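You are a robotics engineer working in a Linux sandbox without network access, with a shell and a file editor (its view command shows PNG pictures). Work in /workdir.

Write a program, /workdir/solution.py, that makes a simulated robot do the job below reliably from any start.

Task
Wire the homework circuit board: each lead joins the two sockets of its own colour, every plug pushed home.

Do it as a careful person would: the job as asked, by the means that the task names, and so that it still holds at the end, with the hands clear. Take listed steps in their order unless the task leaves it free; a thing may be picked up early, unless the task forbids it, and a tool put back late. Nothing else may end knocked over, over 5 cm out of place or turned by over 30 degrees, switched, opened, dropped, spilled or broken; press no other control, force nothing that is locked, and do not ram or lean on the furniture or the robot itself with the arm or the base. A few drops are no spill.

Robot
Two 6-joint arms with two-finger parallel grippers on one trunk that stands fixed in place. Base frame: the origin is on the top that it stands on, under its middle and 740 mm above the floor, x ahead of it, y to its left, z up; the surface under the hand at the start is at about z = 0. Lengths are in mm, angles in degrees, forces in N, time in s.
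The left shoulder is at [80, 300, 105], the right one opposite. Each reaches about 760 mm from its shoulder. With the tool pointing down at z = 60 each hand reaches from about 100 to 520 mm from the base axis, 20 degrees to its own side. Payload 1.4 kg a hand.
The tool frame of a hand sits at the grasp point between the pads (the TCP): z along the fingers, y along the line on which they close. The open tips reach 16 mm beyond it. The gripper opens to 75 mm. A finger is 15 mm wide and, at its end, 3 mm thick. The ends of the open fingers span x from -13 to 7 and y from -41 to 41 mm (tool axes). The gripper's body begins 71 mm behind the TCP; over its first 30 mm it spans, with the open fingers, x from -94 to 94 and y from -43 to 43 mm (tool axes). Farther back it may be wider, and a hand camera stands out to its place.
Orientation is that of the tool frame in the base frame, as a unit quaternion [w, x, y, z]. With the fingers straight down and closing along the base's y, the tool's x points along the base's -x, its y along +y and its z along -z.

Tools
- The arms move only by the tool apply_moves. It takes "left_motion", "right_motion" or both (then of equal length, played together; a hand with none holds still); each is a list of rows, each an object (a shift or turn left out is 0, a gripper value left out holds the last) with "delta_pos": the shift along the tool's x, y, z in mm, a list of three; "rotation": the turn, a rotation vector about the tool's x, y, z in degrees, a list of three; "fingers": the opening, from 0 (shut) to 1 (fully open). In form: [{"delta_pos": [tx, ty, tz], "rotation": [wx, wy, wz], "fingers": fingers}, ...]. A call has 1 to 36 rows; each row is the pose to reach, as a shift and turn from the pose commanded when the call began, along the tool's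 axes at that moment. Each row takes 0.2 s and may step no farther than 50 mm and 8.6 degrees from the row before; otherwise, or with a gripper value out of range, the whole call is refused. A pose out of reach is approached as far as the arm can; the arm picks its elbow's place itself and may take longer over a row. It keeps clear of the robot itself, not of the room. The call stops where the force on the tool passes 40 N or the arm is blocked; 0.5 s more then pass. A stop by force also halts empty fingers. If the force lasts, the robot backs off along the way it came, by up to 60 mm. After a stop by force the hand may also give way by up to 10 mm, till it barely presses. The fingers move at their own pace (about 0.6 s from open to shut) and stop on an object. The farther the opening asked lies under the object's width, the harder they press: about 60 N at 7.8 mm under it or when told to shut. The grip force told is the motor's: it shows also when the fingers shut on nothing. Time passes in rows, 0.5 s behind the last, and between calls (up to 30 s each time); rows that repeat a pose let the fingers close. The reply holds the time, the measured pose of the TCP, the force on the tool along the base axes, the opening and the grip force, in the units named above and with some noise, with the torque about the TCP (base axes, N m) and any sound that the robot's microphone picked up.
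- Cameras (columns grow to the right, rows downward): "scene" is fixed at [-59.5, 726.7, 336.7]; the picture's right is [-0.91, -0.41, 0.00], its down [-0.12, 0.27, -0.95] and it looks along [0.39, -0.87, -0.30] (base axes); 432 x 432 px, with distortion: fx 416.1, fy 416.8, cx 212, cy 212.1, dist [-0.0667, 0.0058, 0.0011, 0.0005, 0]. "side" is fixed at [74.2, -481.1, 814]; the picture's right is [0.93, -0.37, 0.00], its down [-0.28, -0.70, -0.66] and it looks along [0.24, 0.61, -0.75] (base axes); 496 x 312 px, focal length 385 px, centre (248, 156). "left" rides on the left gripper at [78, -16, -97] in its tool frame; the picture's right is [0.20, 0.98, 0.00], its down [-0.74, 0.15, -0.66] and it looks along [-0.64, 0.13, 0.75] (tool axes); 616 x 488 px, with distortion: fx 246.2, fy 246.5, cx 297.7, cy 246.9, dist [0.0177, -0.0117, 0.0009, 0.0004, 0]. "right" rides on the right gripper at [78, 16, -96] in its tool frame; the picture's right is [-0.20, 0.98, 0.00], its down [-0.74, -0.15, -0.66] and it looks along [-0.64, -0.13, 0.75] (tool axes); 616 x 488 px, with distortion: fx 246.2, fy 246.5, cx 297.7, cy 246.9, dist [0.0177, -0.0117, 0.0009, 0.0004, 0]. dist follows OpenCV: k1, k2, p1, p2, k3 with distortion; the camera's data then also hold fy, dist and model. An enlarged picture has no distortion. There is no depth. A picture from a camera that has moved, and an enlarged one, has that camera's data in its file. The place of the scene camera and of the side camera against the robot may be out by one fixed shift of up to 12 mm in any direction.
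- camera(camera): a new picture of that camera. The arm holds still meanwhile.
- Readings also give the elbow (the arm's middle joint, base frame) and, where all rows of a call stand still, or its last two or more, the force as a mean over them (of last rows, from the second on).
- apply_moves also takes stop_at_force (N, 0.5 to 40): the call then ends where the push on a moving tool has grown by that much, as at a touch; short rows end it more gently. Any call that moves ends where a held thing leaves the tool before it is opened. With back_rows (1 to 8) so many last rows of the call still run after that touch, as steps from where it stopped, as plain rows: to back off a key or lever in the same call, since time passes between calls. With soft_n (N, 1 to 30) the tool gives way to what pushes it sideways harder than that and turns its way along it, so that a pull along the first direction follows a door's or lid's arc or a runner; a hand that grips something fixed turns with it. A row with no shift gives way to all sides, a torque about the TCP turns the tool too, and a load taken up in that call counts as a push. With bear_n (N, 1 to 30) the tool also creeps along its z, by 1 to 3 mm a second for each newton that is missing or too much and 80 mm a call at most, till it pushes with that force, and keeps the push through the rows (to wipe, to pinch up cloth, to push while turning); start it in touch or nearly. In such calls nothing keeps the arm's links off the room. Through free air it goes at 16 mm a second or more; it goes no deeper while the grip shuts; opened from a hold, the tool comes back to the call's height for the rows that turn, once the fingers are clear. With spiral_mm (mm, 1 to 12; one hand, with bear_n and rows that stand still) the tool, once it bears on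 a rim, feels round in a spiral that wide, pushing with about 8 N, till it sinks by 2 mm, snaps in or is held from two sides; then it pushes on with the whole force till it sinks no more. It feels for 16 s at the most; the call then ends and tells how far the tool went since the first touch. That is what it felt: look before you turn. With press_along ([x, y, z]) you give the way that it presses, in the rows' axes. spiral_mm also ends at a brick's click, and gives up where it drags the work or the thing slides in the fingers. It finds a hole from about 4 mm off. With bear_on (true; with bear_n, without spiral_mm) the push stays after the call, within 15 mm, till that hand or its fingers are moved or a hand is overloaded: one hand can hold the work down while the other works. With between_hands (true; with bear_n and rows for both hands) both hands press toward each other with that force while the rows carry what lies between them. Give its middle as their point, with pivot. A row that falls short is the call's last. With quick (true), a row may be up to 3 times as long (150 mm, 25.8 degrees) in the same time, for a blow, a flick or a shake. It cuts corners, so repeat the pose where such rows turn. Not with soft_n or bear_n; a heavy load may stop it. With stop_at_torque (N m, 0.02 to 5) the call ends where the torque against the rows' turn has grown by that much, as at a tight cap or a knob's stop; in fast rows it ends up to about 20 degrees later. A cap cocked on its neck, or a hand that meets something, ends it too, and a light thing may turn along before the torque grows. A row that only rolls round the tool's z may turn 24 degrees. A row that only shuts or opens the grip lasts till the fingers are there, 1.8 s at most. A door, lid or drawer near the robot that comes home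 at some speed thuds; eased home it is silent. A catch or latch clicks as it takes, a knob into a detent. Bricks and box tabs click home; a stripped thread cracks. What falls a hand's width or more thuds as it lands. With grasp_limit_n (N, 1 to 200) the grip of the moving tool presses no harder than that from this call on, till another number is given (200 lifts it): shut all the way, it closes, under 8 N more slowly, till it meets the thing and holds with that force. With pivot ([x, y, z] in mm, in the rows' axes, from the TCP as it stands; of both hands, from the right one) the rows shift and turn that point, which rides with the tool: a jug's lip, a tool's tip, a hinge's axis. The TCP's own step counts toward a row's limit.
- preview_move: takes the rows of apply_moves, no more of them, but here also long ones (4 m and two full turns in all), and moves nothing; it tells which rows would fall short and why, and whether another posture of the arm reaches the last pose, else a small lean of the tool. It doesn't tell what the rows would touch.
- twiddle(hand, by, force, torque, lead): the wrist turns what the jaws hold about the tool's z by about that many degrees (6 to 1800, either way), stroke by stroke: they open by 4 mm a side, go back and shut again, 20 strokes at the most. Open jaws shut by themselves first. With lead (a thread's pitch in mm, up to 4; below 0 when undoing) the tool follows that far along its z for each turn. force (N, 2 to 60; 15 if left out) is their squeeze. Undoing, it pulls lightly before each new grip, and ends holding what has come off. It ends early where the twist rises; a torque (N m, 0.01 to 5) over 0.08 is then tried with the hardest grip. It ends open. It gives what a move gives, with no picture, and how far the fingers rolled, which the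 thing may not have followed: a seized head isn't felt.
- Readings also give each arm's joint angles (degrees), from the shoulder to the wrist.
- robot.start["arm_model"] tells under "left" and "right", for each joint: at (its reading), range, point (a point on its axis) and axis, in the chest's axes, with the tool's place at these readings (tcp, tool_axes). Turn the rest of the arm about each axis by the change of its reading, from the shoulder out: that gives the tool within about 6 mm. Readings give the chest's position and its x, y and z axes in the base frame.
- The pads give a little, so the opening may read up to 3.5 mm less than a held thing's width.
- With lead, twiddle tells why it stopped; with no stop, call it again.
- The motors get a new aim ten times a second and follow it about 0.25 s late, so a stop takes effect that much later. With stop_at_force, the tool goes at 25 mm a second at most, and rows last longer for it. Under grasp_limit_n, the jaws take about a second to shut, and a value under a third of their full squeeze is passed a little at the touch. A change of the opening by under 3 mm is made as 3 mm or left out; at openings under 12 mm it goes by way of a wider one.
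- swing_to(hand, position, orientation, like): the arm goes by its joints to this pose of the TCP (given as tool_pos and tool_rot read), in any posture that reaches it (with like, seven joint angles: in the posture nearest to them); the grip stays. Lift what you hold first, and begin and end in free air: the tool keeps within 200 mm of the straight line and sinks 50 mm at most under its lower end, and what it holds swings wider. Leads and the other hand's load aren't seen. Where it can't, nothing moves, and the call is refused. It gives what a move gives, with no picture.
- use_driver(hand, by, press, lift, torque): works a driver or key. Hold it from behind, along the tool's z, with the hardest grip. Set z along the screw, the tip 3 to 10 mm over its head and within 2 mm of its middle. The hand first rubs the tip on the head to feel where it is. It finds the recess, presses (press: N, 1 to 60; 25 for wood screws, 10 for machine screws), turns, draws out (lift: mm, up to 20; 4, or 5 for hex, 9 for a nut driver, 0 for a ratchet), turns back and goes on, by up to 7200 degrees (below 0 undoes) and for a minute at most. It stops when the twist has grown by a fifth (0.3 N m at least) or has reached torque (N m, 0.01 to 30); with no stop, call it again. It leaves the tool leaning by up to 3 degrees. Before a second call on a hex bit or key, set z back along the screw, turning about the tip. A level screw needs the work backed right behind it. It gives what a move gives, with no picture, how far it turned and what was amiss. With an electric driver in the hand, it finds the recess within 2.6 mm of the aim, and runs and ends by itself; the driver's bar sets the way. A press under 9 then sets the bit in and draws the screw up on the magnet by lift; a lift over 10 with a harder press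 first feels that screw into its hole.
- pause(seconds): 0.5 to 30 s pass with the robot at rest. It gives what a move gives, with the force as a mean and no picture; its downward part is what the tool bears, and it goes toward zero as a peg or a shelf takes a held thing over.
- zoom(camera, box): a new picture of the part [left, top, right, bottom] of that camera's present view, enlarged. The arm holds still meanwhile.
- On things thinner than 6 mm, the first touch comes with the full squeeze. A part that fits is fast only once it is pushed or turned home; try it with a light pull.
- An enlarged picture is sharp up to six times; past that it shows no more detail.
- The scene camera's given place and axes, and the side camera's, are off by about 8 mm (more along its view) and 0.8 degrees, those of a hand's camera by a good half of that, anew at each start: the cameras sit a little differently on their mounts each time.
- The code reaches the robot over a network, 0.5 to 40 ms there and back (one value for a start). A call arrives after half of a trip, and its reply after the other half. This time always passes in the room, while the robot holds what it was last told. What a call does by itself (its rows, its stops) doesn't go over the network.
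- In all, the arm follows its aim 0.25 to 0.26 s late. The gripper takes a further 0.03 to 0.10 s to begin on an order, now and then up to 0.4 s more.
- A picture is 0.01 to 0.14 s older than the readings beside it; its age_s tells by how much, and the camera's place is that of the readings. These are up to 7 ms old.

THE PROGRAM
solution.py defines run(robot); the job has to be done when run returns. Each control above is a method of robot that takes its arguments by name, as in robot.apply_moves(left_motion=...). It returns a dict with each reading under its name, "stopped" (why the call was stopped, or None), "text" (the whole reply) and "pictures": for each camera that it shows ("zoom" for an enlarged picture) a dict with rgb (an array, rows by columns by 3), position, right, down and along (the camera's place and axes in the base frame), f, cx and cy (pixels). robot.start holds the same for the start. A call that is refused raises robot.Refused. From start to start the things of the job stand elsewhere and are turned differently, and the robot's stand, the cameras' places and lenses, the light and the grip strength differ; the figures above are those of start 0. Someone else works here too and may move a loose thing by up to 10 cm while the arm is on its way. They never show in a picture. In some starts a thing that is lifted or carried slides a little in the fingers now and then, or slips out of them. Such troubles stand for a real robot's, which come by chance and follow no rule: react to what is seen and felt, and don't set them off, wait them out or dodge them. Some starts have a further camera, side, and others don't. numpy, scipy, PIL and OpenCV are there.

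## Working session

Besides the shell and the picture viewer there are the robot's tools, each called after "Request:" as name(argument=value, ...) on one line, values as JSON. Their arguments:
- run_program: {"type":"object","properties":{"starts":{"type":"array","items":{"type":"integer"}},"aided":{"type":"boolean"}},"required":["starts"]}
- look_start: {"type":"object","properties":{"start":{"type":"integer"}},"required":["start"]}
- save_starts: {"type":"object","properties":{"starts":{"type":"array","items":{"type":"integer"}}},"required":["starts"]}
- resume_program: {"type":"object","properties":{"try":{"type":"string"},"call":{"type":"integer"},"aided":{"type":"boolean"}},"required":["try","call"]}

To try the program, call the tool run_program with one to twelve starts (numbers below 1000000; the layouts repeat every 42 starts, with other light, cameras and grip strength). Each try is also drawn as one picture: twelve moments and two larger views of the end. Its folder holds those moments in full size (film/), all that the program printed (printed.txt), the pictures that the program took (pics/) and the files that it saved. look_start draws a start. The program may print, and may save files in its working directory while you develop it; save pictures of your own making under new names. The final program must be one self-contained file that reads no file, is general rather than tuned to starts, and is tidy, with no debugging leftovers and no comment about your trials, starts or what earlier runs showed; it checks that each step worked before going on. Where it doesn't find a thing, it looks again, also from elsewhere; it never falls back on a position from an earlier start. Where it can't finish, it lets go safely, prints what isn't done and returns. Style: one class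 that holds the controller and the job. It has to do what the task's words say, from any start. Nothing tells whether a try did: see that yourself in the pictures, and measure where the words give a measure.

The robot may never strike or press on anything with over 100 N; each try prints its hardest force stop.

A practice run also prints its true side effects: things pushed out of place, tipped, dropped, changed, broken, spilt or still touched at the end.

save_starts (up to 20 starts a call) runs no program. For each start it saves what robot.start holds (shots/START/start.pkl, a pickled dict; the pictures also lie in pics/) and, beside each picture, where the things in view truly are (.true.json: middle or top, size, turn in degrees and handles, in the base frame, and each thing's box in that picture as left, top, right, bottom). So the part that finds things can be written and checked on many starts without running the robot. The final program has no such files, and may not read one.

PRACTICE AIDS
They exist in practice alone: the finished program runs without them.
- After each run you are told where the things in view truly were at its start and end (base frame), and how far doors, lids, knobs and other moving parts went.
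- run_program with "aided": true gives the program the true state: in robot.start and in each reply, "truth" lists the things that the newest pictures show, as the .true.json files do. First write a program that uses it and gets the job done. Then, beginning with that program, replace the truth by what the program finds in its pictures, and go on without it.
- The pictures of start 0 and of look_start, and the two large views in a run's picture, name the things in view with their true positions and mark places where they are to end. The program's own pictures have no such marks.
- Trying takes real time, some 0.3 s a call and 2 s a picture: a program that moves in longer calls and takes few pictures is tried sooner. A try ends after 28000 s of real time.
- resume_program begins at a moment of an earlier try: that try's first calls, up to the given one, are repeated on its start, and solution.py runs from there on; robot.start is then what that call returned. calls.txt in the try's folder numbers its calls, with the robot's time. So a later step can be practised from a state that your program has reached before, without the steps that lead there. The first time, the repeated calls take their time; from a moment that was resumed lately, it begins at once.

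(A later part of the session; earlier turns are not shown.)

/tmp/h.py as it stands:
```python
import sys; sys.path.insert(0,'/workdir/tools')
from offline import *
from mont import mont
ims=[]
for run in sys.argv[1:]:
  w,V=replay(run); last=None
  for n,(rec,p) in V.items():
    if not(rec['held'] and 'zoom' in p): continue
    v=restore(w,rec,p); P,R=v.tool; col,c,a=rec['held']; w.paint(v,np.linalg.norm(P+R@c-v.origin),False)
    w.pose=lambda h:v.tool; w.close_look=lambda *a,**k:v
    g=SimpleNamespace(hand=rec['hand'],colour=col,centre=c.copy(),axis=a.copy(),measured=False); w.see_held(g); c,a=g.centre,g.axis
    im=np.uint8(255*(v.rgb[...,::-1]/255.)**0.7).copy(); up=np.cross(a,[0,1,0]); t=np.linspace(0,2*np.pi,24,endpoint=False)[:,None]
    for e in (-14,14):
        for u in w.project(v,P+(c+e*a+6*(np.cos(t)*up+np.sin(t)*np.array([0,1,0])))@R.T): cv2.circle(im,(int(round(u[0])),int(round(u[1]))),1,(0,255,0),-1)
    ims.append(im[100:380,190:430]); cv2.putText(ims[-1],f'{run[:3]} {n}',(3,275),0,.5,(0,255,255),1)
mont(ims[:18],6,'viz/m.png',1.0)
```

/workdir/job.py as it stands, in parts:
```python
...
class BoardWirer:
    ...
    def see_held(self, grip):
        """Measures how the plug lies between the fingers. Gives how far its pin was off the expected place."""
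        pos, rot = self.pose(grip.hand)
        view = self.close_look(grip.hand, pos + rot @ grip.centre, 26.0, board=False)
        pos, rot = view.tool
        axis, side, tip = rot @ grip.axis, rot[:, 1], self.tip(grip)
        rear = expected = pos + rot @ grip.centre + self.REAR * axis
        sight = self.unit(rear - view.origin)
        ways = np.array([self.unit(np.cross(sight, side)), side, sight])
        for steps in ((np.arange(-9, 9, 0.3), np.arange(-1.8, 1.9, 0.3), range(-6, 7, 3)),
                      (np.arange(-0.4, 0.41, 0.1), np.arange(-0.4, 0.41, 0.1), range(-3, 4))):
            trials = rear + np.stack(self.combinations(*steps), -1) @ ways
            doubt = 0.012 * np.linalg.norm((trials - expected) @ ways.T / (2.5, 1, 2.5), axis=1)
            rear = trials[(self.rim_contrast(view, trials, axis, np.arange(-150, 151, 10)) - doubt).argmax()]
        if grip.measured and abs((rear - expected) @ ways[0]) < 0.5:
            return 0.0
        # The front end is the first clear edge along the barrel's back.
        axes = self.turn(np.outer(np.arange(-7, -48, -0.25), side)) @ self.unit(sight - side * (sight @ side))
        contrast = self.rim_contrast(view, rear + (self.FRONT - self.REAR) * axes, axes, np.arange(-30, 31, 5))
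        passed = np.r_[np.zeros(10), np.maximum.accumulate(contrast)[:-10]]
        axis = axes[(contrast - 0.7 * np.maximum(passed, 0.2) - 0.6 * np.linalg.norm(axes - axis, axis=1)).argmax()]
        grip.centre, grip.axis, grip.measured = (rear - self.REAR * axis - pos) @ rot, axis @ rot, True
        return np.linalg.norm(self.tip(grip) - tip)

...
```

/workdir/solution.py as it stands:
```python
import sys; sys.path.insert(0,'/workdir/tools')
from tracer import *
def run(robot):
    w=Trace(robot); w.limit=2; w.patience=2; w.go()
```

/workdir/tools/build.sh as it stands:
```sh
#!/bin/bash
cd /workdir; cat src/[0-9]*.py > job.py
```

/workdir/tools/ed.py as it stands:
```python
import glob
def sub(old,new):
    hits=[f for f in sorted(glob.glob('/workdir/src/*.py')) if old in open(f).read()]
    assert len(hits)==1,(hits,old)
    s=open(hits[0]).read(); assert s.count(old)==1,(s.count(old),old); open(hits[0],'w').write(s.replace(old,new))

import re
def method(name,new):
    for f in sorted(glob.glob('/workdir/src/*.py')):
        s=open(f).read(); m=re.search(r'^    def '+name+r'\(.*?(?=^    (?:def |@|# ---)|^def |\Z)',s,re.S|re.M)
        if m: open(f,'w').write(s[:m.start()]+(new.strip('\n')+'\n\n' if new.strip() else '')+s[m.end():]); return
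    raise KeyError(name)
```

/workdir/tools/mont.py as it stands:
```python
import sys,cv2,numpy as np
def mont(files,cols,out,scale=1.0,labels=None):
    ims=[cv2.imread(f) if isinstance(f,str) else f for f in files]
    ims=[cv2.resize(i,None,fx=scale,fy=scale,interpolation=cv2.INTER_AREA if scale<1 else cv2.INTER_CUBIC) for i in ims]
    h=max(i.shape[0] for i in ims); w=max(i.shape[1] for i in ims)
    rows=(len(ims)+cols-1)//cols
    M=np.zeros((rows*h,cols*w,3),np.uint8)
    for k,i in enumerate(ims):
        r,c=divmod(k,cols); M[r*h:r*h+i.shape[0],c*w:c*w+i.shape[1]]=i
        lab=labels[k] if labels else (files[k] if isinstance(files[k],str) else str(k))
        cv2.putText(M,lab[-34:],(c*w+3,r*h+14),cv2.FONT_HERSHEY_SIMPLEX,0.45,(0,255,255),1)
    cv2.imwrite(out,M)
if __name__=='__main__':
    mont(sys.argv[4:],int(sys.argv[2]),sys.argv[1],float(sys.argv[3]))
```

View /workdir/viz/m.png

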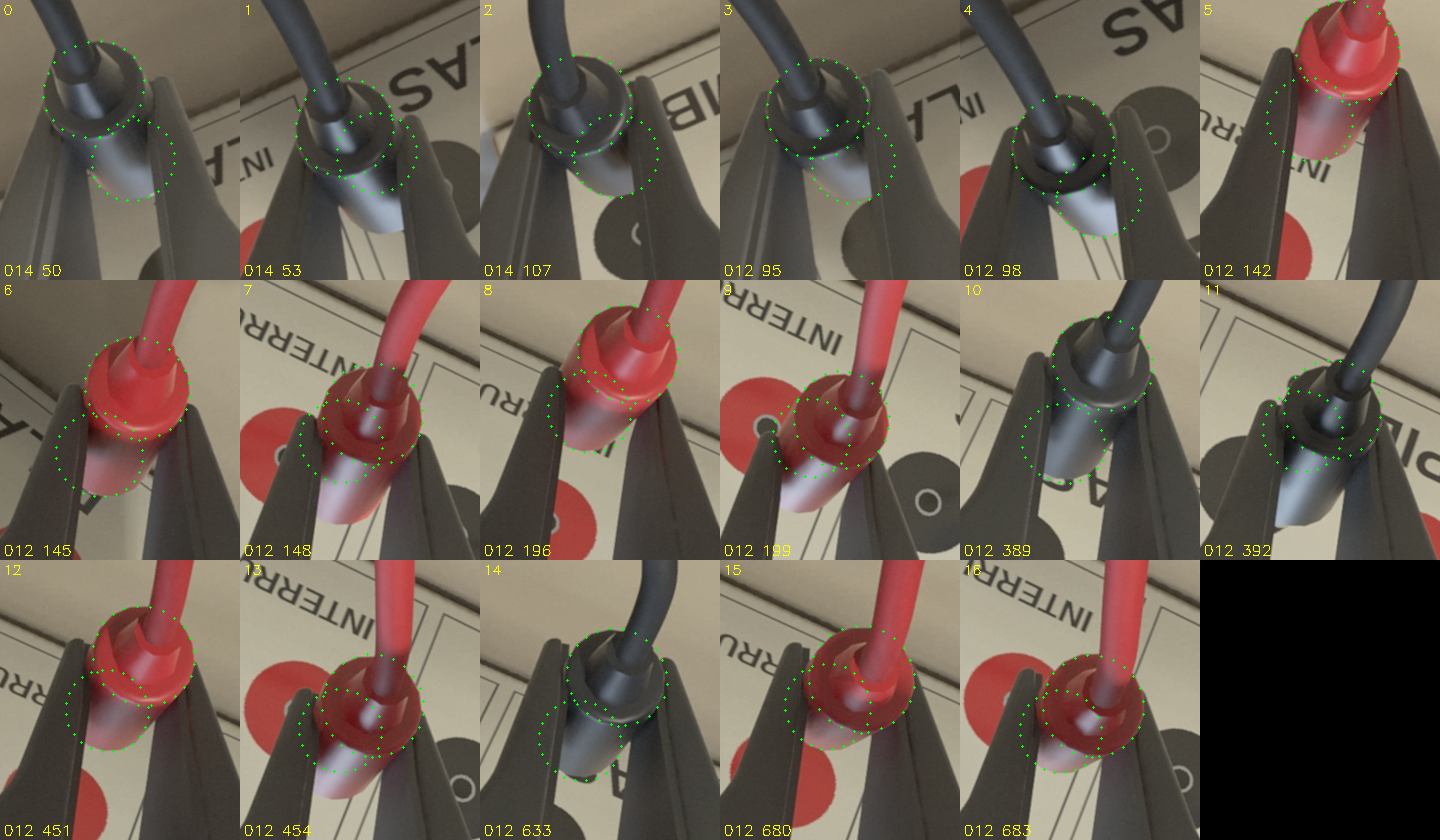

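```bash
cd /workdir; python3 - <<'E'
import sys; sys.path.insert(0,'tools')
from ed import *
sub('''        passed = np.r_[np.zeros(10), np.maximum.accumulate(contrast)[:-10]]
        axis = axes[(contrast - 0.7 * np.maximum(passed, 0.2) - 0.6 * np.linalg.norm(axes - axis, axis=1)).argmax()]
''','''        sharpness = contrast - np.r_[contrast[:8], contrast[:-8]]
        passed = np.r_[np.zeros(10), np.maximum.accumulate(sharpness)[:-10]]
        axis = axes[(sharpness - 0.7 * np.maximum(passed, 0.12) - 0.3 * np.linalg.norm(axes - axis, axis=1)).argmax()]
''')
sub("The front end is the first clear edge","The front end is the first sharp edge")
E
tools/build.sh; python3 /tmp/h.py 014_start0 012_start0
```

```text
(no output)
```

View /workdir/viz/m.png

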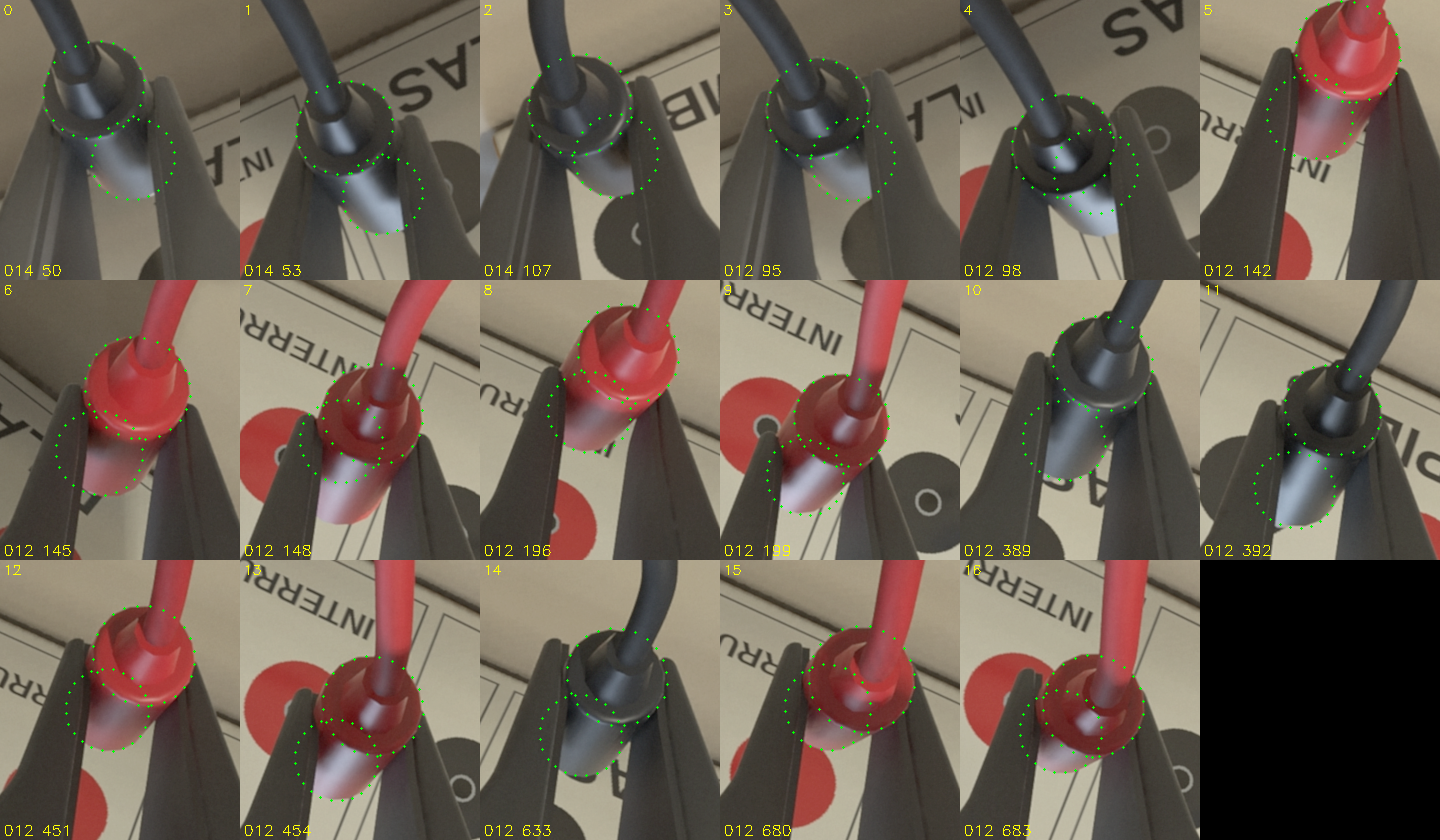

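```bash
cd /workdir; sed -i 's/w.limit=2/w.limit=3/' solution.py; cat solution.py
```

```text
import sys; sys.path.insert(0,'/workdir/tools')
from tracer import *
def run(robot):
    w=Trace(robot); w.limit=3; w.patience=2; w.go()
```

Request:
run_program(starts=[0], aided=true)

```text
start 0: the program ran to its end; ended at 202 s after 157 calls; force stops 0; side effects: none; picture: runs/015_start0/film.png
truly, at the start (base frame, mm): yellow test lead middle [212.0, 104.0, 6.0]; yellow banana plug middle [201.0, 231.0, 6.0], turned -1.0 degrees; yellow banana plug middle [242.0, 230.0, 6.0], turned -1.0 degrees; blue test lead middle [286.0, 86.0, 4.0]; blue banana plug middle [271.0, 212.0, 6.0], turned 0.0 degrees; blue banana plug middle [312.0, 212.0, 6.0], turned 0.0 degrees; red test lead middle [391.0, -26.0, 4.0]; black test lead middle [352.0, 93.0, 4.0]; black banana plug middle [346.0, 212.0, 6.0], turned -3.0 degrees; black banana plug middle [386.0, 210.0, 6.0], turned -3.0 degrees; homework circuit board middle [520.0, 115.0, 62.0], turned -82.0 degrees; yellow fish t-shirt middle [476.0, 628.0, 32.0], its own corners (two of the hem, then the upper outer ends) [[458.0, 619.0, 21.0], [479.0, 613.0, 1.0], [495.0, 688.0, 1.0], [500.0, 523.0, 8.0]], the middle of its top edge [538.0, 624.0, 1.0], 19% lying open
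truly, at the end (base frame, mm): yellow test lead middle [215.0, 108.0, 6.0]; yellow banana plug middle [201.0, 233.0, 6.0], turned 1.0 degrees; yellow banana plug middle [241.0, 234.0, 6.0], turned 5.0 degrees; blue test lead middle [294.0, 89.0, 5.0]; blue banana plug middle [270.0, 218.0, 6.0], turned 11.0 degrees; blue banana plug middle [312.0, 209.0, 6.0], turned 2.0 degrees; red test lead middle [391.0, -27.0, 4.0]; red banana plug middle [300.0, -99.0, 6.0], turned 122.0 degrees; red banana plug middle [278.0, -63.0, 6.0], turned 122.0 degrees; black test lead middle [333.0, 17.0, 4.0]; black banana plug middle [418.0, -34.0, 6.0], turned -129.0 degrees; black banana plug middle [352.0, 148.0, 6.0], turned -8.0 degrees; homework circuit board middle [520.0, 115.0, 62.0], turned -82.0 degrees; yellow fish t-shirt middle [476.0, 628.0, 32.0], its own corners (two of the hem, then the upper outer ends) [[458.0, 619.0, 21.0], [479.0, 613.0, 1.0], [495.0, 688.0, 1.0], [500.0, 523.0, 8.0]], the middle of its top edge [538.0, 624.0, 1.0], 19% lying open
the black plug did not go into its socket
the black plug cannot be pushed in as it is held
seated [] calls 157 real 342 s
```

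```bash
cd /workdir; grep -v "inspect\|low look" runs/015_start0/trace.txt | cut -c1-190
```

```text
[36 53s] survey left [331. 183. 149.] yellow(234,228,91|1.26) blue(263,211,92|1.10) blue(305,212,92|0.99) black(379,213,89|1.11) black(338,213,89|1.16)
[38 53s] PLAN black [338. 214.] right flip 0.0 tilt 35.0 ahead 11.2 open 25.0 cost 0.0 land None
[46 69s]   touch right off [-1.2 -0.   2.8] F [-2.6, -3.2, 0.3]
[48 72s]   picked w 10.9 59.9 held [ 1.3 -0.  12. ]
[50 77s]   held change along 2.6 up 0.3 side -0.0 pitch 6.6 tip 4.5
[51 77s]   socket moved [ 0.3 -1.  -0. ] vs filtered [-0.  -0.  -0.1]
[51 77s]   push 3 roll 15.0 holder [ 15. 123.  36.] hd -60 tilt 52 force 32 cost 3.0
[54 83s]   touch left off [ 2.6 -1.1  4.1] F [-1.4, -0.1, -0.4]
[56 88s]   holding [ 19.3 130.   25.7] F [0.0, -0.6, 28.1] turn [2.6 0.2 0.7]
[58 89s]   held change along 0.0 up 0.0 side 0.0 pitch 0.0 tip 0.0
[60 90s]   socket moved [ 0.9  2.  -0.4] vs filtered [ 0.   0.1 -0.4]
[63 94s]     tip [ 1.1 -0.4 -4.4] axis [ 0.8 -1.6] F [-1.9, 0.4, 0.7] T [-0.04, -0.04, -0.05] dq [-0.3  0.2 -0.4 -1.5  0.7  0.2] lag 9
[64 95s]     tip [ 2.6  0.1 -4.9] axis [ 1.  -1.6] F [-9.5, -6.8, -2.8] T [0.1, 0.05, 0.14] dq [-1.1 -0.4 -0.1 -6.2  3.3  0.5] lag 36
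[66 97s]     tip [ -0.2  -1.2 -12. ] axis [ 2.1 -2.5] F [2.6, 4.5, 0.3] T [-0.07, -0.02, 0.01] dq [ 0.1 -0.2  0.  -0.2  0.1  0.5] lag 2
[68 98s]   held change along 0.0 up 0.0 side 0.0 pitch 0.0 tip 0.0
[70 99s]   socket moved [-0.8  1.7 -0.1] vs filtered [-0.   0.1 -0.1]
[73 103s]     tip [ 2.3  1.1 -5. ] axis [ 0.6 -1.3] F [-9.0, -8.6, -2.2] T [0.06, -0.06, -0.01] dq [-0.4  0.1 -0.4 -0.9  0.5 -0. ] lag 8
[74 104s]     tip [ 3.9  0.8 -4.5] axis [ 0.6 -1.4] F [-9.1, -4.8, -1.0] T [0.0, -0.02, -0.05] dq [-1.2 -0.6  0.3 -6.2  3.   0.1] lag 35
[75 105s]     tip [ 1.9  1.6 -6.7] axis [ 0.8 -2.1] F [-4.5, -3.8, -1.1] T [0.06, 0.04, 0.02] dq [-0.1 -0.7  1.2 -1.3  0.2  0.1] lag 2
[77 107s]   held change along 0.0 up 0.0 side 0.0 pitch 0.0 tip 0.0
[79 108s]   socket moved [0.6 0.8 0.4] vs filtered [0.1 0.1 0.4]
[82 111s]     tip [ 2.3  0.1 -2.8] axis [ 0.4 -1.2] F [-2.7, -1.9, 0.1] T [0.06, -0.07, -0.02] dq [-0.4  0.1 -0.  -1.5  0.1 -0.1] lag 8
[83 112s]     tip [ 3.8  0.4 -3. ] axis [ 0.3 -1.2] F [-10.1, -4.3, 0.0] T [-0.08, 0.03, -0.03] dq [-1.2 -0.2 -0.2 -5.9  2.8 -0.1] lag 34
[84 114s]     tip [ 1.3  0.7 -1.3] axis [ 0.6 -1.6] F [-3.3, -1.3, -0.3] T [-0.02, 0.04, 0.05] dq [-0.1 -0.   0.2 -0.6  0.2  0.1] lag 2
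[86 115s]   held change along 0.0 up 0.0 side 0.0 pitch 0.0 tip 0.0
[88 116s]   socket moved [0.3 0.5 0.2] vs filtered [0.  0.  0.2]
[91 120s]     tip [ 2.4  0.6 -4.1] axis [ 0.2 -1.3] F [-8.9, -6.2, -1.3] T [0.01, -0.1, -0.07] dq [-0.3  0.3 -0.7 -0.8  0.5 -0.5] lag 8
[92 121s]     tip [ 3.8  0.6 -5.1] axis [ 0.6 -1.4] F [-11.6, -6.1, -1.4] T [-0.06, 0.02, -0.02] dq [-1.1 -0.3 -0.4 -5.6  3.2  0.1] lag 35
[93 122s]     tip [ 1.5  1.3 -8.1] axis [ 0.9 -1.8] F [-5.3, -4.1, -0.5] T [0.02, -0.05, 0.0] dq [-0.1 -0.1  0.2 -0.5  0.2  0.1] lag 2
[95 123s]   held change along 0.0 up 0.0 side 0.0 pitch 0.0 tip 0.0
[97 125s]   socket moved [0.4 0.2 0.1] vs filtered [0.  0.  0.1]
[100 129s]     tip [ 1.8  1.2 -4.9] axis [ 0.7 -1.4] F [-4.8, -3.3, -1.3] T [0.02, -0.1, -0.06] dq [-0.5 -0.3  0.4 -1.8  0.3  0.1] lag 8
[101 130s]     tip [ 3.5  1.1 -5.2] axis [ 0.8 -1.3] F [-10.1, -5.0, -0.5] T [0.03, -0.03, -0.04] dq [-1.2 -0.4 -0.3 -5.7  3.1  0.2] lag 35
[102 131s]     tip [ 1.6  3.9 -7.1] axis [ 1.3 -1.8] F [7.0, 7.5, 1.7] T [-0.07, 0.06, 0.05] dq [-0.  -0.3  0.3 -0.4  0.5  0.3] lag 2
[104 132s]   held change along 0.0 up 0.0 side 0.0 pitch 0.0 tip 0.0
[106 133s]   socket moved [ 0.7 -0.3 -0.1] vs filtered [ 0.1 -0.  -0.1]
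[109 137s]     tip [ 1.7  1.  -4.5] axis [ 0.7 -1.8] F [-4.9, -2.7, -0.5] T [0.01, -0.07, -0.02] dq [-0.2 -0.  -0.  -1.4  1.1 -0.1] lag 8
[110 138s]     tip [ 3.2  1.1 -4.7] axis [ 0.8 -1.7] F [-10.4, -5.0, -1.2] T [0.01, -0.03, -0.03] dq [-1.1 -0.7  0.6 -6.6  3.3  0.2] lag 35
[111 140s]     tip [ 1.1  0.2 -7.1] axis [ 1.3 -2.4] F [6.2, 6.5, 0.9] T [0.0, 0.08, 0.03] dq [-0.1 -0.5  0.8 -0.8  0.4  0.3] lag 3
[113 141s]   held change along 0.0 up 0.0 side 0.0 pitch 0.0 tip 0.0
[115 142s]   socket moved [-0.1  0.3  0.4] vs filtered [0.  0.  0.4]
[118 146s]     tip [ 1.9  0.6 -2.6] axis [ 0.3 -1.6] F [-4.0, -1.7, 0.4] T [0.05, -0.06, -0.05] dq [-0.3  0.3 -0.2 -1.4  0.8 -0.5] lag 8
[119 147s]     tip [ 3.4  0.3 -2.1] axis [ 0.5 -1.2] F [-4.9, 0.1, 0.7] T [-0.07, -0.01, -0.04] dq [-1.1  0.2 -0.7 -5.5  3.1 -0. ] lag 34
[120 148s]     tip [0.9 1.  1.7] axis [ 0.9 -1.6] F [2.6, 4.6, 0.9] T [-0.03, 0.06, 0.03] dq [-0.1 -0.1  0.3 -0.7  0.2  0.2] lag 3
[122 149s]   held change along 0.0 up 0.0 side 0.0 pitch 0.0 tip 0.0
[124 150s]   socket moved [-0.3  0.4 -0. ] vs filtered [ 0.  0. -0.]
[127 154s]     tip [ 2.1  1.3 -5.1] axis [ 0.7 -1.4] F [-4.7, -1.9, -0.3] T [0.03, -0.07, 0.01] dq [-0.4 -0.2  0.3 -1.6  0.4  0.1] lag 8
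[128 155s]     tip [ 3.8  1.1 -4.8] axis [ 0.7 -1.2] F [-1.9, 3.3, 2.9] T [-0.1, 0.1, 0.0] dq [-1.3 -0.4 -0.1 -5.8  2.8  0.2] lag 35
[129 156s]     tip [  1.6   0.9 -12.5] axis [ 1.  -2.1] F [-9.3, -8.5, -2.9] T [0.06, -0.09, -0.05] dq [ 0.  -0.6  0.6 -0.9  0.5  0.1] lag 4
[130 158s] TROUBLE the black plug did not go into its socket
[138 175s]   touch right off [ 2.5 -2.8  4.3] F [-0.6, -1.3, 0.2]
[142 180s] survey right [260.  14. 153.] yellow(194,232,92|1.16) yellow(236,232,91|1.18) red(313,-91,-144|0.99) red(290,-56,-145|1.08) blue(307,213,90|0.75) blue(265,221,107|0.74) black(358,
[143 180s] PLAN black [260.   9.] right flip 0.0 tilt 35.0 ahead 11.2 open 25.0 cost 0.4 land None
[149 189s]   touch right off [ 1.7 -0.8  4.7] F [-1.3, -2.2, 1.3]
[151 191s]   picked w 10.9 59.7 held [6.5 0.  8.3]
[151 191s] TROUBLE the black plug cannot be pushed in as it is held
[155 200s]   touch right off [0.2 1.1 0.1] F [0.7, 0.8, 1.2]
```

```bash
cd /workdir && ls && wc -l src/*.py && cat src/00_head.py src/10_geom.py src/20_motion.py
```

```text
__pycache__
job.py
pics
runs
shots
solution.py
src
start0
tools
viz
   79 src/00_head.py
  166 src/10_geom.py
  188 src/20_motion.py
   88 src/30_camera.py
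  217 src/40_panel.py
  159 src/50_plugs.py
  143 src/60_find.py
  169 src/70_plan.py
  167 src/80_handle.py
   69 src/90_job.py
 1445 total
"""Wires the homework circuit board: every banana plug goes into a socket of its own colour.

The program calibrates both arms against the printed panel, finds the plugs with the hand
cameras, lays awkward ones down afresh, and pushes each one home under visual guidance.

Frames: all planning is done in the true base frame (mm, degrees). The panel frame has its
origin in the middle of the socket row, x into the board, y to the left and z up. A plug is
described by the middle of its barrel and the unit vector toward its pin.
"""
from types import SimpleNamespace

import cv2
import numpy as np
from scipy.spatial.transform import Rotation


class BoardWirer:
    """The controller of both arms and the wiring job."""

    HANDS = ("left", "right")
    JOINTS = [0, 1, 3, 4, 5, 6]          # the six real joints among the seven that are read
    UP = np.array([0.0, 0.0, 1.0])

    # The panel, from left to right.
    SOCKET_COLOURS = ("yellow", "blue", "red", "black", "red", "yellow", "blue", "black")
    PITCH, DISC_RADIUS, SOCKET_HEIGHT = 41.0, 12.1, 44.0
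    FRAME_LINES = (32.2, -37.9)
    SOCKETS = np.outer(3.5 - np.arange(8), [0.0, PITCH, 0.0])
    PAINT = {"yellow": (190, 150, 25), "blue": (50, 90, 165), "red": (170, 35, 35),
             "black": (50, 48, 45), "panel": (175, 172, 160)}

    # The board and what stands on it as boxes in the panel frame, and bare places on its top.
    BODY = ((0, -170, -80), (100, 170, 37))
    FITTINGS = [((30, 101, 0), (74, 145, 47)), ((39, 110, 0), (65, 136, 81)), ((24, 13, 0), (80, 69, 70)),
                ((30, -57, 0), (74, -25, 55)), ((31, -144, 0), (73, -102, 55))]
    BARE_SPOTS = np.array([(x, y, 36.0) for x, y in ((18, 154), (15, 123), (20, 88), (20, -8), (16, -41),
                                                     (22, -79), (15, -123), (18, -154))])

    # A plug along its axis, from the middle of the barrel.
    RADIUS, FRONT, REAR, TIP, BOOT_END = 6.0, 14.0, -14.0, 30.0, -22.0
    CORD_LENGTH = 400.0
    CELL = 1.5                           # of the map of the table

    # The hand, in tool axes.
    FINGER_OUTLINE = np.array([(-29.2, 0, -14), (-6.5, 0, 16), (6, 0, 16), (6, 2.3, 16), (6, 7.2, -10.5), (6, 11.9, -22)])
    FULL_OPENING = 75.0
    STIFFNESS = np.array([80.0, 80.0, 80.0, 10.0, 10.0, 10.0])     # of the joints, N m per radian
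    HOLD_FORCE, PUSH_FORCES = 32.0, (8.0, 11.0, 14.0, 17.0, 20.0, 23.0, 26.0, 30.0)
    PUSH_TILT = 35.0                     # the fingers lean so far, to keep the hand off the board

    # Layout of the calibration state: one block for each hand, then the panel's x, y, z, yaw.
    BLOCK = 18
    SPREAD = [2.5] * 6 + [4.0, 4.0, 8.0] + [0.5] * 3 + [0.5] * 3 + [3.0, 3.0, 1.5]
    MID_POSTURE = np.array([0.0, 10.0, 100.0, 55.0, 90.0, 0.0])

    class Trouble(Exception):
        """A step did not work out."""

    def __init__(self, robot):
        self.robot = robot
        self.reading = robot.start
        self.chains = {hand: self.build_chain(hand) for hand in self.HANDS}
        self.mounts = {hand: self.read_mount(hand) for hand in self.HANDS}
        self.state = np.r_[np.zeros(2 * self.BLOCK), 400.0, 100.0, self.SOCKET_HEIGHT, 0.0]
        self.cov = np.diag(np.r_[self.SPREAD, self.SPREAD, 200.0, 200.0, 1.0, 30.0] ** 2)
        self.outline = self.panel_outline()
        self.hull = self.hand_hull()
        self.table_grid = np.stack(np.meshgrid(np.arange(40, 600, self.CELL), np.arange(-345, 470, self.CELL), 0.0,
                                               indexing="ij"), -1)[:, :, 0]
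        self.aims = {hand: self.joints(hand) for hand in self.HANDS}
        self.board_known = False
        self.seated = set()
        self.hints = []                  # where loose plugs were last seen
        self.mess = np.zeros(self.table_grid.shape[:2], np.float32)
        self.held = None                 # the plug in a hand, in that hand's tool frame
        self.holder = None               # the hand that presses on the board
        self.setbacks = dict.fromkeys(self.SOCKET_COLOURS, 0)
        self.dice = np.random.default_rng(0)

    # ------------------------------------------------------------------ geometry

    @staticmethod
    def turn(vector):
        """Rotation matrices from rotation vectors in degrees."""
        return Rotation.from_rotvec(np.radians(vector)).as_matrix()

    @staticmethod
    def turn_vector(matrix):
        return np.degrees(Rotation.from_matrix(matrix).as_rotvec())

    @staticmethod
    def unit(vector):
        return vector / (np.linalg.norm(vector, axis=-1, keepdims=True) + 1e-12)

    @staticmethod
    def bearing(vector):
        return np.degrees(np.arctan2(vector[..., 1], vector[..., 0]))

    @staticmethod
    def towards(bearing):
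        angle = np.radians(bearing)
        return np.stack([np.cos(angle), np.sin(angle), 0 * angle], -1)

    @staticmethod
    def wrap(angle):
        return (angle + 180.0) % 360.0 - 180.0

    @staticmethod
    def attitude(heading, tilt, roll=0.0):
        """Tool axes with the camera looking along the heading, the fingers tilted that way and rolled to its left."""
        angles = np.stack(np.broadcast_arrays(heading, roll, np.negative(tilt)), -1)
        return Rotation.from_euler("ZXY", angles, degrees=True).as_matrix() * (-1.0, 1.0, -1.0)

    @staticmethod
    def combinations(*values):
        return [grid.ravel().astype(float) for grid in np.meshgrid(*values, indexing="ij")]

    @classmethod
    def align(cls, start, goal):
        """The least rotation that takes one unit vector to another."""
        normal = np.cross(start, goal)
        return cls.turn(cls.unit(normal) * np.degrees(np.arctan2(np.linalg.norm(normal), start @ goal)))

    @staticmethod
    def jacobian(function, at, step=1e-3):
        value = function(at)
        return value, np.stack([(function(at + step * e) - value) / step for e in np.eye(len(at))], -1)

    # ------------------------------------------------------------------ arm model

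    def build_chain(self, hand):
        model = self.robot.start["arm_model"][hand]
        chest = np.array(self.robot.start["chest position"])
        axes = self.unit(np.array(model["axis"])[self.JOINTS])
        skews = np.array([np.cross(np.eye(3), axis) for axis in axes])
        return SimpleNamespace(
            at=np.array(model["at"])[self.JOINTS], limits=np.array(model["range"])[self.JOINTS],
            points=np.array(model["point"])[self.JOINTS] + chest, axes=axes, skews=skews,
            squares=skews @ skews, tcp=np.array(model["tcp"]) + chest,
            tool=Rotation.from_matrix(np.array(model["tool_axes"]).T).as_matrix())

    def forward(self, hand, joints, links=False):
        """Tool poses for joint angles of shape (..., 6); with links, also the joints' places and axes."""
        chain = self.chains[hand]
        angles = np.radians(joints - chain.at)[..., None, None]
        turns = np.eye(3) + np.sin(angles) * chain.skews + (1 - np.cos(angles)) * chain.squares
        rot, shift, places, axes = np.eye(3), np.zeros(np.shape(joints)[:-1] + (3,)), [], []
        for i, point in enumerate(chain.points):
            places.append(rot @ point + shift)
            rot = rot @ turns[..., i, :, :]
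            shift = places[-1] - rot @ point
            axes.append(rot @ chain.axes[i])
        pose = rot @ chain.tcp + shift, rot @ chain.tool
        return pose + (np.stack(places, -2), np.stack(axes, -2)) if links else pose

    def inverse(self, hand, pos, rot, guess=None):
        """Joint angles for tool poses, whatever the limits, and how far they miss the poses."""
        chain = self.chains[hand]
        pos, rot = np.asarray(pos, float), np.asarray(rot, float)
        if guess is None:
            swing = self.bearing(pos + rot @ [-44.0, 0.0, -166.0] - chain.points[0])
            heading = self.bearing(rot[..., 1]) - 90.0
            guess = self.MID_POSTURE + np.zeros(pos.shape[:-1] + (6,))
            guess[..., 0] = swing * np.sign(chain.axes[0, 2])
            guess[..., 5] = self.wrap(heading - swing) * np.sign(chain.axes[5, 2])
        joints = np.array(guess, float)
        for _ in range(25):
            now, axes_now, places, axes = self.forward(hand, joints, links=True)
            twist = Rotation.from_matrix(rot @ np.swapaxes(axes_now, -1, -2)).as_rotvec()
            error = np.concatenate([pos - now, 200 * twist], -1)
            miss = np.linalg.norm(error, axis=-1)
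            if miss.max() < 0.005:
                break
            jac = np.concatenate([np.cross(axes, now[..., None, :] - places), 200 * axes], -1)
            step = np.linalg.solve(jac @ np.swapaxes(jac, -1, -2) + 30 * np.eye(6), jac @ error[..., None])
            step = np.degrees(step[..., 0])
            joints += step / np.maximum(1, np.abs(step).max(-1, keepdims=True) / 25)
            joints[..., 2] = np.maximum(joints[..., 2], 12.0)
        return joints, miss

    def errors(self, hand, state=None):
        """The calibrated errors of one arm and its camera."""
        block = (self.state if state is None else state)[self.HANDS.index(hand) * self.BLOCK:]
        return SimpleNamespace(offsets=block[:6], camera_shift=block[6:9], camera_turn=block[9:12],
                               sag=np.r_[0, block[12:15], 0, 0] / 50, base=block[15:18])

    def true_pose(self, hand, joints, state=None, links=False):
        """Where the tool truly is at these joint readings."""
        error = self.errors(hand, state)
        pos, *rest = self.forward(hand, joints + error.offsets + error.sag * (joints - self.MID_POSTURE), links)
        return (pos + error.base, *rest)

    def solve(self, hand, pos, rot):
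        """Joint readings that truly give these poses, and the least room left to a joint limit."""
        error = self.errors(hand)
        true, miss = self.inverse(hand, pos - error.base, rot)
        joints = (true - error.offsets + error.sag * self.MID_POSTURE) / (1 + error.sag)
        return joints, np.where(miss < 0.5, self.room(hand, joints), -90.0)

    def room(self, hand, joints):
        limits = self.chains[hand].limits
        room = np.minimum(joints - limits[:, 0], limits[:, 1] - joints)
        room[..., 2] -= 20.0    # an almost straight elbow is as bad as a limit
        return room.min(-1)

    def strain(self, hand, joints, force, point):
        """How far past their place the joints must be aimed to exert a force at a point, both in tool axes."""
        pos, rot, places, axes = self.forward(hand, joints, links=True)
        levers = np.cross(axes, (pos + rot @ point)[..., None, :] - places) / 1000
        return np.degrees((levers @ rot @ force[..., None])[..., 0] / self.STIFFNESS)

    def strength(self, hand, joints, direction, point):
        """The force that an arm can exert before it trails its aim so far that it counts as blocked."""
        strain = self.strain(hand, joints, direction, point)
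        (pos, rot), (aim, aim_rot) = self.forward(hand, joints), self.forward(hand, joints + strain)
        turn = np.linalg.norm(self.turn_vector(aim_rot @ np.swapaxes(rot, -1, -2)), axis=-1)
        return 1 / np.max([np.linalg.norm(aim - pos, axis=-1) / 190, np.abs(strain).max(-1) / 28, turn / 45], axis=0)

    def read_pose(self, hand):
        w, x, y, z = self.reading[hand + "_tool_rot"]
        return np.array(self.reading[hand + "_tool_pos"]), Rotation.from_quat([x, y, z, w]).as_matrix()

    def joints(self, hand):
        """The present joint readings, refined by the finer reading of the tool's pose."""
        rough = np.array(self.reading[hand + "_joint angles"])[self.JOINTS]
        return self.inverse(hand, *self.read_pose(hand), rough)[0]

    def pose(self, hand):
        return self.true_pose(hand, self.joints(hand))

    def width(self, hand):
        return self.reading[hand + "_width"]

    def panel(self, state=None):
        """Origin and axes of the panel."""
        state = self.state if state is None else state
        return state[-4:-1], self.turn([0, 0, state[-1]])

    def socket(self, index):
        origin, axes = self.panel()
        return origin + axes @ self.SOCKETS[index]

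    def other(self, hand):
        return self.HANDS[1 - self.HANDS.index(hand)]

    # ------------------------------------------------------------------ clearance

    @staticmethod
    def hand_hull():
        """Balls round the hand as rows of x, y, z, radius and the side of the finger that carries them."""
        finger = [(3, 1.5, 13, 2), (-3, 1.5, 13, 2), (2, 3, 2, 4), (-15, 3, 2, 4), (0, 5, -12, 6),
                  (-16, 5, -12, 6), (-29, 5, -12, 6), (-3, 9, -28, 9), (-24, 9, -28, 9), (-43, 9, -28, 9),
                  (-8, 13, -47, 14), (-36, 16, -47, 14), (-62, 22, -45, 12), (-82, 30, -55, 12)]
        balls = [(x, side * y, z, r, side) for x, y, z, r in finger for side in (-1, 1)]
        balls += [(x, y, -82, 19, 0) for x in (-12, -44, -76) for y in (-32, 0, 32)]
        balls += [(-44, 0, z, 34, 0) for z in (-120, -165, -205, -240)]
        balls += [(10, 0, -125, 16, 0), (45, 0, -115, 20, 0), (84, -14, -103, 17, 0), (84, 14, -103, 17, 0)]
        return np.array(balls, float)

    def hull_points(self, pos, rot, opening):
        local = self.hull[:, :3] + np.multiply.outer(np.multiply.outer(opening, self.hull[:, 4]), [0, 0.5, 0])
        return np.asarray(pos)[..., None, :] + local @ np.swapaxes(rot, -1, -2)

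    @staticmethod
    def box_distance(points, low, high):
        outside = np.maximum(np.asarray(low) - points, points - np.asarray(high))
        return np.linalg.norm(np.maximum(outside, 0), axis=-1) + np.minimum(outside.max(-1), 0)

    def foot_distance(self, points):
        """Distance from points to the pole in the robot's middle and to the feet of its arms."""
        gaps = [self.box_distance(points, (-45, -45, -50), (45, 45, 900))]
        for chain in self.chains.values():
            foot = chain.points[0] * (1, 1, 0)
            gaps.append(self.box_distance(points, foot - (60, 45, 50), foot + (45, 45, 150)))
        return np.min(gaps, axis=0)

    def obstacle_distance(self, points, body=True):
        """Distance from points to the board, the things on it, the plugs in it and the robot's feet."""
        gaps = [self.foot_distance(points)]
        if self.board_known:
            origin, axes = self.panel()
            local = (points - origin) @ axes
            boxes = [self.BODY] * body + self.FITTINGS + self.plug_boxes()
            gaps += [self.box_distance(local, low, high) for low, high in boxes]
        return np.min(gaps, axis=0)

    def plug_boxes(self):
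        return [(self.SOCKETS[i] + (-36, -6, -6), self.SOCKETS[i] + (0, 6, 6)) for i in self.seated]

    def clearance(self, pos, rot, opening, body=True):
        """Room between the hand at these poses and the fixed obstacles."""
        return (self.obstacle_distance(self.hull_points(pos, rot, opening), body) - self.hull[:, 3]).min(-1)

    def arm_balls(self, hand, joints):
        """Centres and radii of balls round a whole arm."""
        pos, rot, places, _ = self.true_pose(hand, joints, links=True)
        steps = np.linspace(0, 1, 6)[:, None]
        links = [places[..., i:i + 1, :] * (1 - steps) + places[..., i + 1:i + 2, :] * steps for i in (1, 2)]
        centres = np.concatenate([self.hull_points(pos, rot, 30.0)] + links, -2)
        return centres, np.r_[self.hull[:, 3] + 4, [45.0] * 12]

    def arm_gap(self, hand, joints, other_joints=None):
        """Room between one arm at these joint angles and the other arm, by default where it stands."""
        other = self.other(hand)
        mine, radii = self.arm_balls(hand, joints)
        theirs, their_radii = self.arm_balls(other, self.joints(other) if other_joints is None else other_joints)
        gaps = np.linalg.norm(mine[..., None, :] - theirs, axis=-1) - radii[:, None] - their_radii
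        return gaps.min((-1, -2))

    # ------------------------------------------------------------------ motion

    def command(self, name, **arguments):
        """Calls a control that replies with readings, and keeps those."""
        try:
            self.reading = getattr(self.robot, name)(**arguments)
        except self.robot.Refused as refusal:
            raise self.Trouble(f"{name} was refused: {refusal}") from refusal
        if self.reading["stopped"]:
            self.aims.update({hand: self.joints(hand) for hand in self.HANDS if hand + "_motion" in arguments})
        return self.reading

    def sample_path(self, hand, route, stride):
        """Joint angles along a route, at most a stride (mm) and a lawful turn apart."""
        path = []
        for start, end in zip(route, route[1:]):
            fine = np.linspace(start, end, 21)
            pos, rot = self.forward(hand, fine)
            shift = np.linalg.norm(np.diff(pos, axis=0), axis=1).max() * 20
            turn = np.linalg.norm(self.turn_vector(rot[1:] @ np.swapaxes(rot[:-1], 1, 2)), axis=1).max() * 20
            count = int(np.ceil(max(shift / stride, turn / min(7.5, stride / 3), 1)))
            path += list(np.linspace(start, end, count + 1)[1:]) + [end]
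        return np.array(path[:-1])

    def follow(self, hand, route, stride=35.0, opening=None, start=None):
        """Moves through joint-space waypoints, by default counted from where the arm is read to be."""
        last = self.joints(hand) if start is None else start
        path = self.sample_path(hand, [last] + list(route), stride)
        for first in range(0, len(path), 22):
            chunk = path[first:first + 22]
            origin, axes = self.forward(hand, last)
            pos, rot = self.forward(hand, chunk)
            rows = [{"delta_pos": shift.tolist(), "rotation": turn.tolist()}
                    for shift, turn in zip((pos - origin) @ axes, self.turn_vector(axes.T @ rot))]
            if opening is not None:
                rows[0]["fingers"] = opening / self.FULL_OPENING
            reply = self.command("apply_moves", **{hand + "_motion": rows})
            if reply["stopped"]:
                raise self.Trouble(f"the {hand} hand was stopped: {reply['stopped']}")
            last = self.aims[hand] = chunk[-1]

    def move(self, hand, pos, rot, stride=15.0, opening=None):
        """A short, direct move to a true pose."""
        joints, room = self.solve(hand, pos, rot)
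        if room < -20:
            raise self.Trouble(f"the {hand} hand cannot reach {np.round(pos)}")
        limits = self.chains[hand].limits
        self.follow(hand, [np.clip(joints, limits[:, 0] + 0.5, limits[:, 1] - 0.5)], stride, opening)

    def shift(self, hand, by, stride=15.0, opening=None):
        pos, rot = self.pose(hand)
        self.move(hand, pos + by, rot, stride, opening)

    def exert(self, hand, force=(0.0, 0.0, 0.0), point=(0.0, 0.0, 0.0), goal=None):
        """Aims the soft joints so that at a posture, by default the present one, the hand exerts this force."""
        goal = self.joints(hand) if goal is None else goal
        aim = goal + self.strain(hand, goal, np.array(force), np.array(point))
        self.follow(hand, [aim], stride=12.0, start=self.aims[hand])

    def lag(self, hand):
        """Where the tool is, from where it is aimed."""
        return self.read_pose(hand)[0] - self.forward(hand, self.aims[hand])[0]

    def relax(self, hand):
        """Takes the load off a hand where it stands."""
        for _ in range(2):
            if np.linalg.norm(self.lag(hand)) > 4.0:
                self.exert(hand)

    def raised(self, hand, joints, height, retreat):
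        """A posture like this one, drawn back from the board and at least so high."""
        pos, rot = self.true_pose(hand, joints)
        pos = np.r_[pos[:2], max(pos[2], height)] - retreat * self.panel()[1][:, 0]
        limits = self.chains[hand].limits
        lifted, room = self.solve(hand, pos, rot)
        return joints if room < -60 else np.clip(lifted, limits[:, 0] + 2, limits[:, 1] - 2)

    def route_to(self, hand, goal, lowest):
        """Joint-space waypoints that reach a posture clear of everything, or None."""
        start, opening = self.joints(hand), self.width(hand)
        best, best_room = None, -np.inf
        for height in (lowest, 110.0, 150.0, 180.0):
            for back_out, back_in in ((0, 0), (50, 0), (0, 50), (50, 50), (110, 110)):
                route = [self.raised(hand, start, height, back_out), self.raised(hand, goal, height, back_in), goal]
                path = np.vstack([start, self.sample_path(hand, [start] + route, 12.0)])
                pos, rot = self.true_pose(hand, path)
                above = (self.hull_points(pos, rot, opening)[..., 2] - self.hull[:, 3]).min(-1) - 12
                gaps = np.minimum(self.clearance(pos, rot, opening), self.arm_gap(hand, path))
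                if self.held and self.held.hand == hand:
                    gaps = np.minimum(gaps, self.obstacle_distance(pos + rot @ self.tip(self.held)))
                # Near its two ends the path need not be clearer than these ends are.
                ends = [np.linalg.norm(pos - pos[i], axis=1) + 2 * np.abs(path - path[i]).max(1) for i in (0, -1)]
                room = min((gap - np.minimum.reduce([np.full(len(path), wanted), gap[0] - 2 + 0.1 * ends[0],
                                                     gap[-1] - 2 + 0.1 * ends[1]])).min()
                           for gap, wanted in ((gaps, 22.0), (above, 14.0)))
                if room >= 0:
                    return route
                if room > best_room:
                    best, best_room = route, room
        return best if best_room > -10 else None

    def travel(self, hand, pos, rot, lowest=60.0, stride=35.0, opening=None):
        """Goes to a true pose by way of free air."""
        goal, room = self.solve(hand, pos, rot)
        route = self.route_to(hand, goal, lowest) if room > 0 else None
        if route is None:
            raise self.Trouble(f"no free way for the {hand} hand to {np.round(pos)}")
        self.follow(hand, route, stride, opening)

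    def set_jaws(self, hand, opening):
        self.command("apply_moves", **{hand + "_motion": [{"fingers": opening / self.FULL_OPENING}] * 2})

    def parking(self, hand):
        side = 1 if hand == "left" else -1
        return np.array([270.0, side * 400.0, 190.0]), self.attitude(side * 20, 20)

    def parked(self, hand):
        return np.linalg.norm(self.pose(hand)[0] - self.parking(hand)[0]) < 30

    def park(self, hand):
        """Takes a hand out to its own side."""
        if not self.parked(hand):
            self.travel(hand, *self.parking(hand), lowest=110.0, stride=45.0)
```

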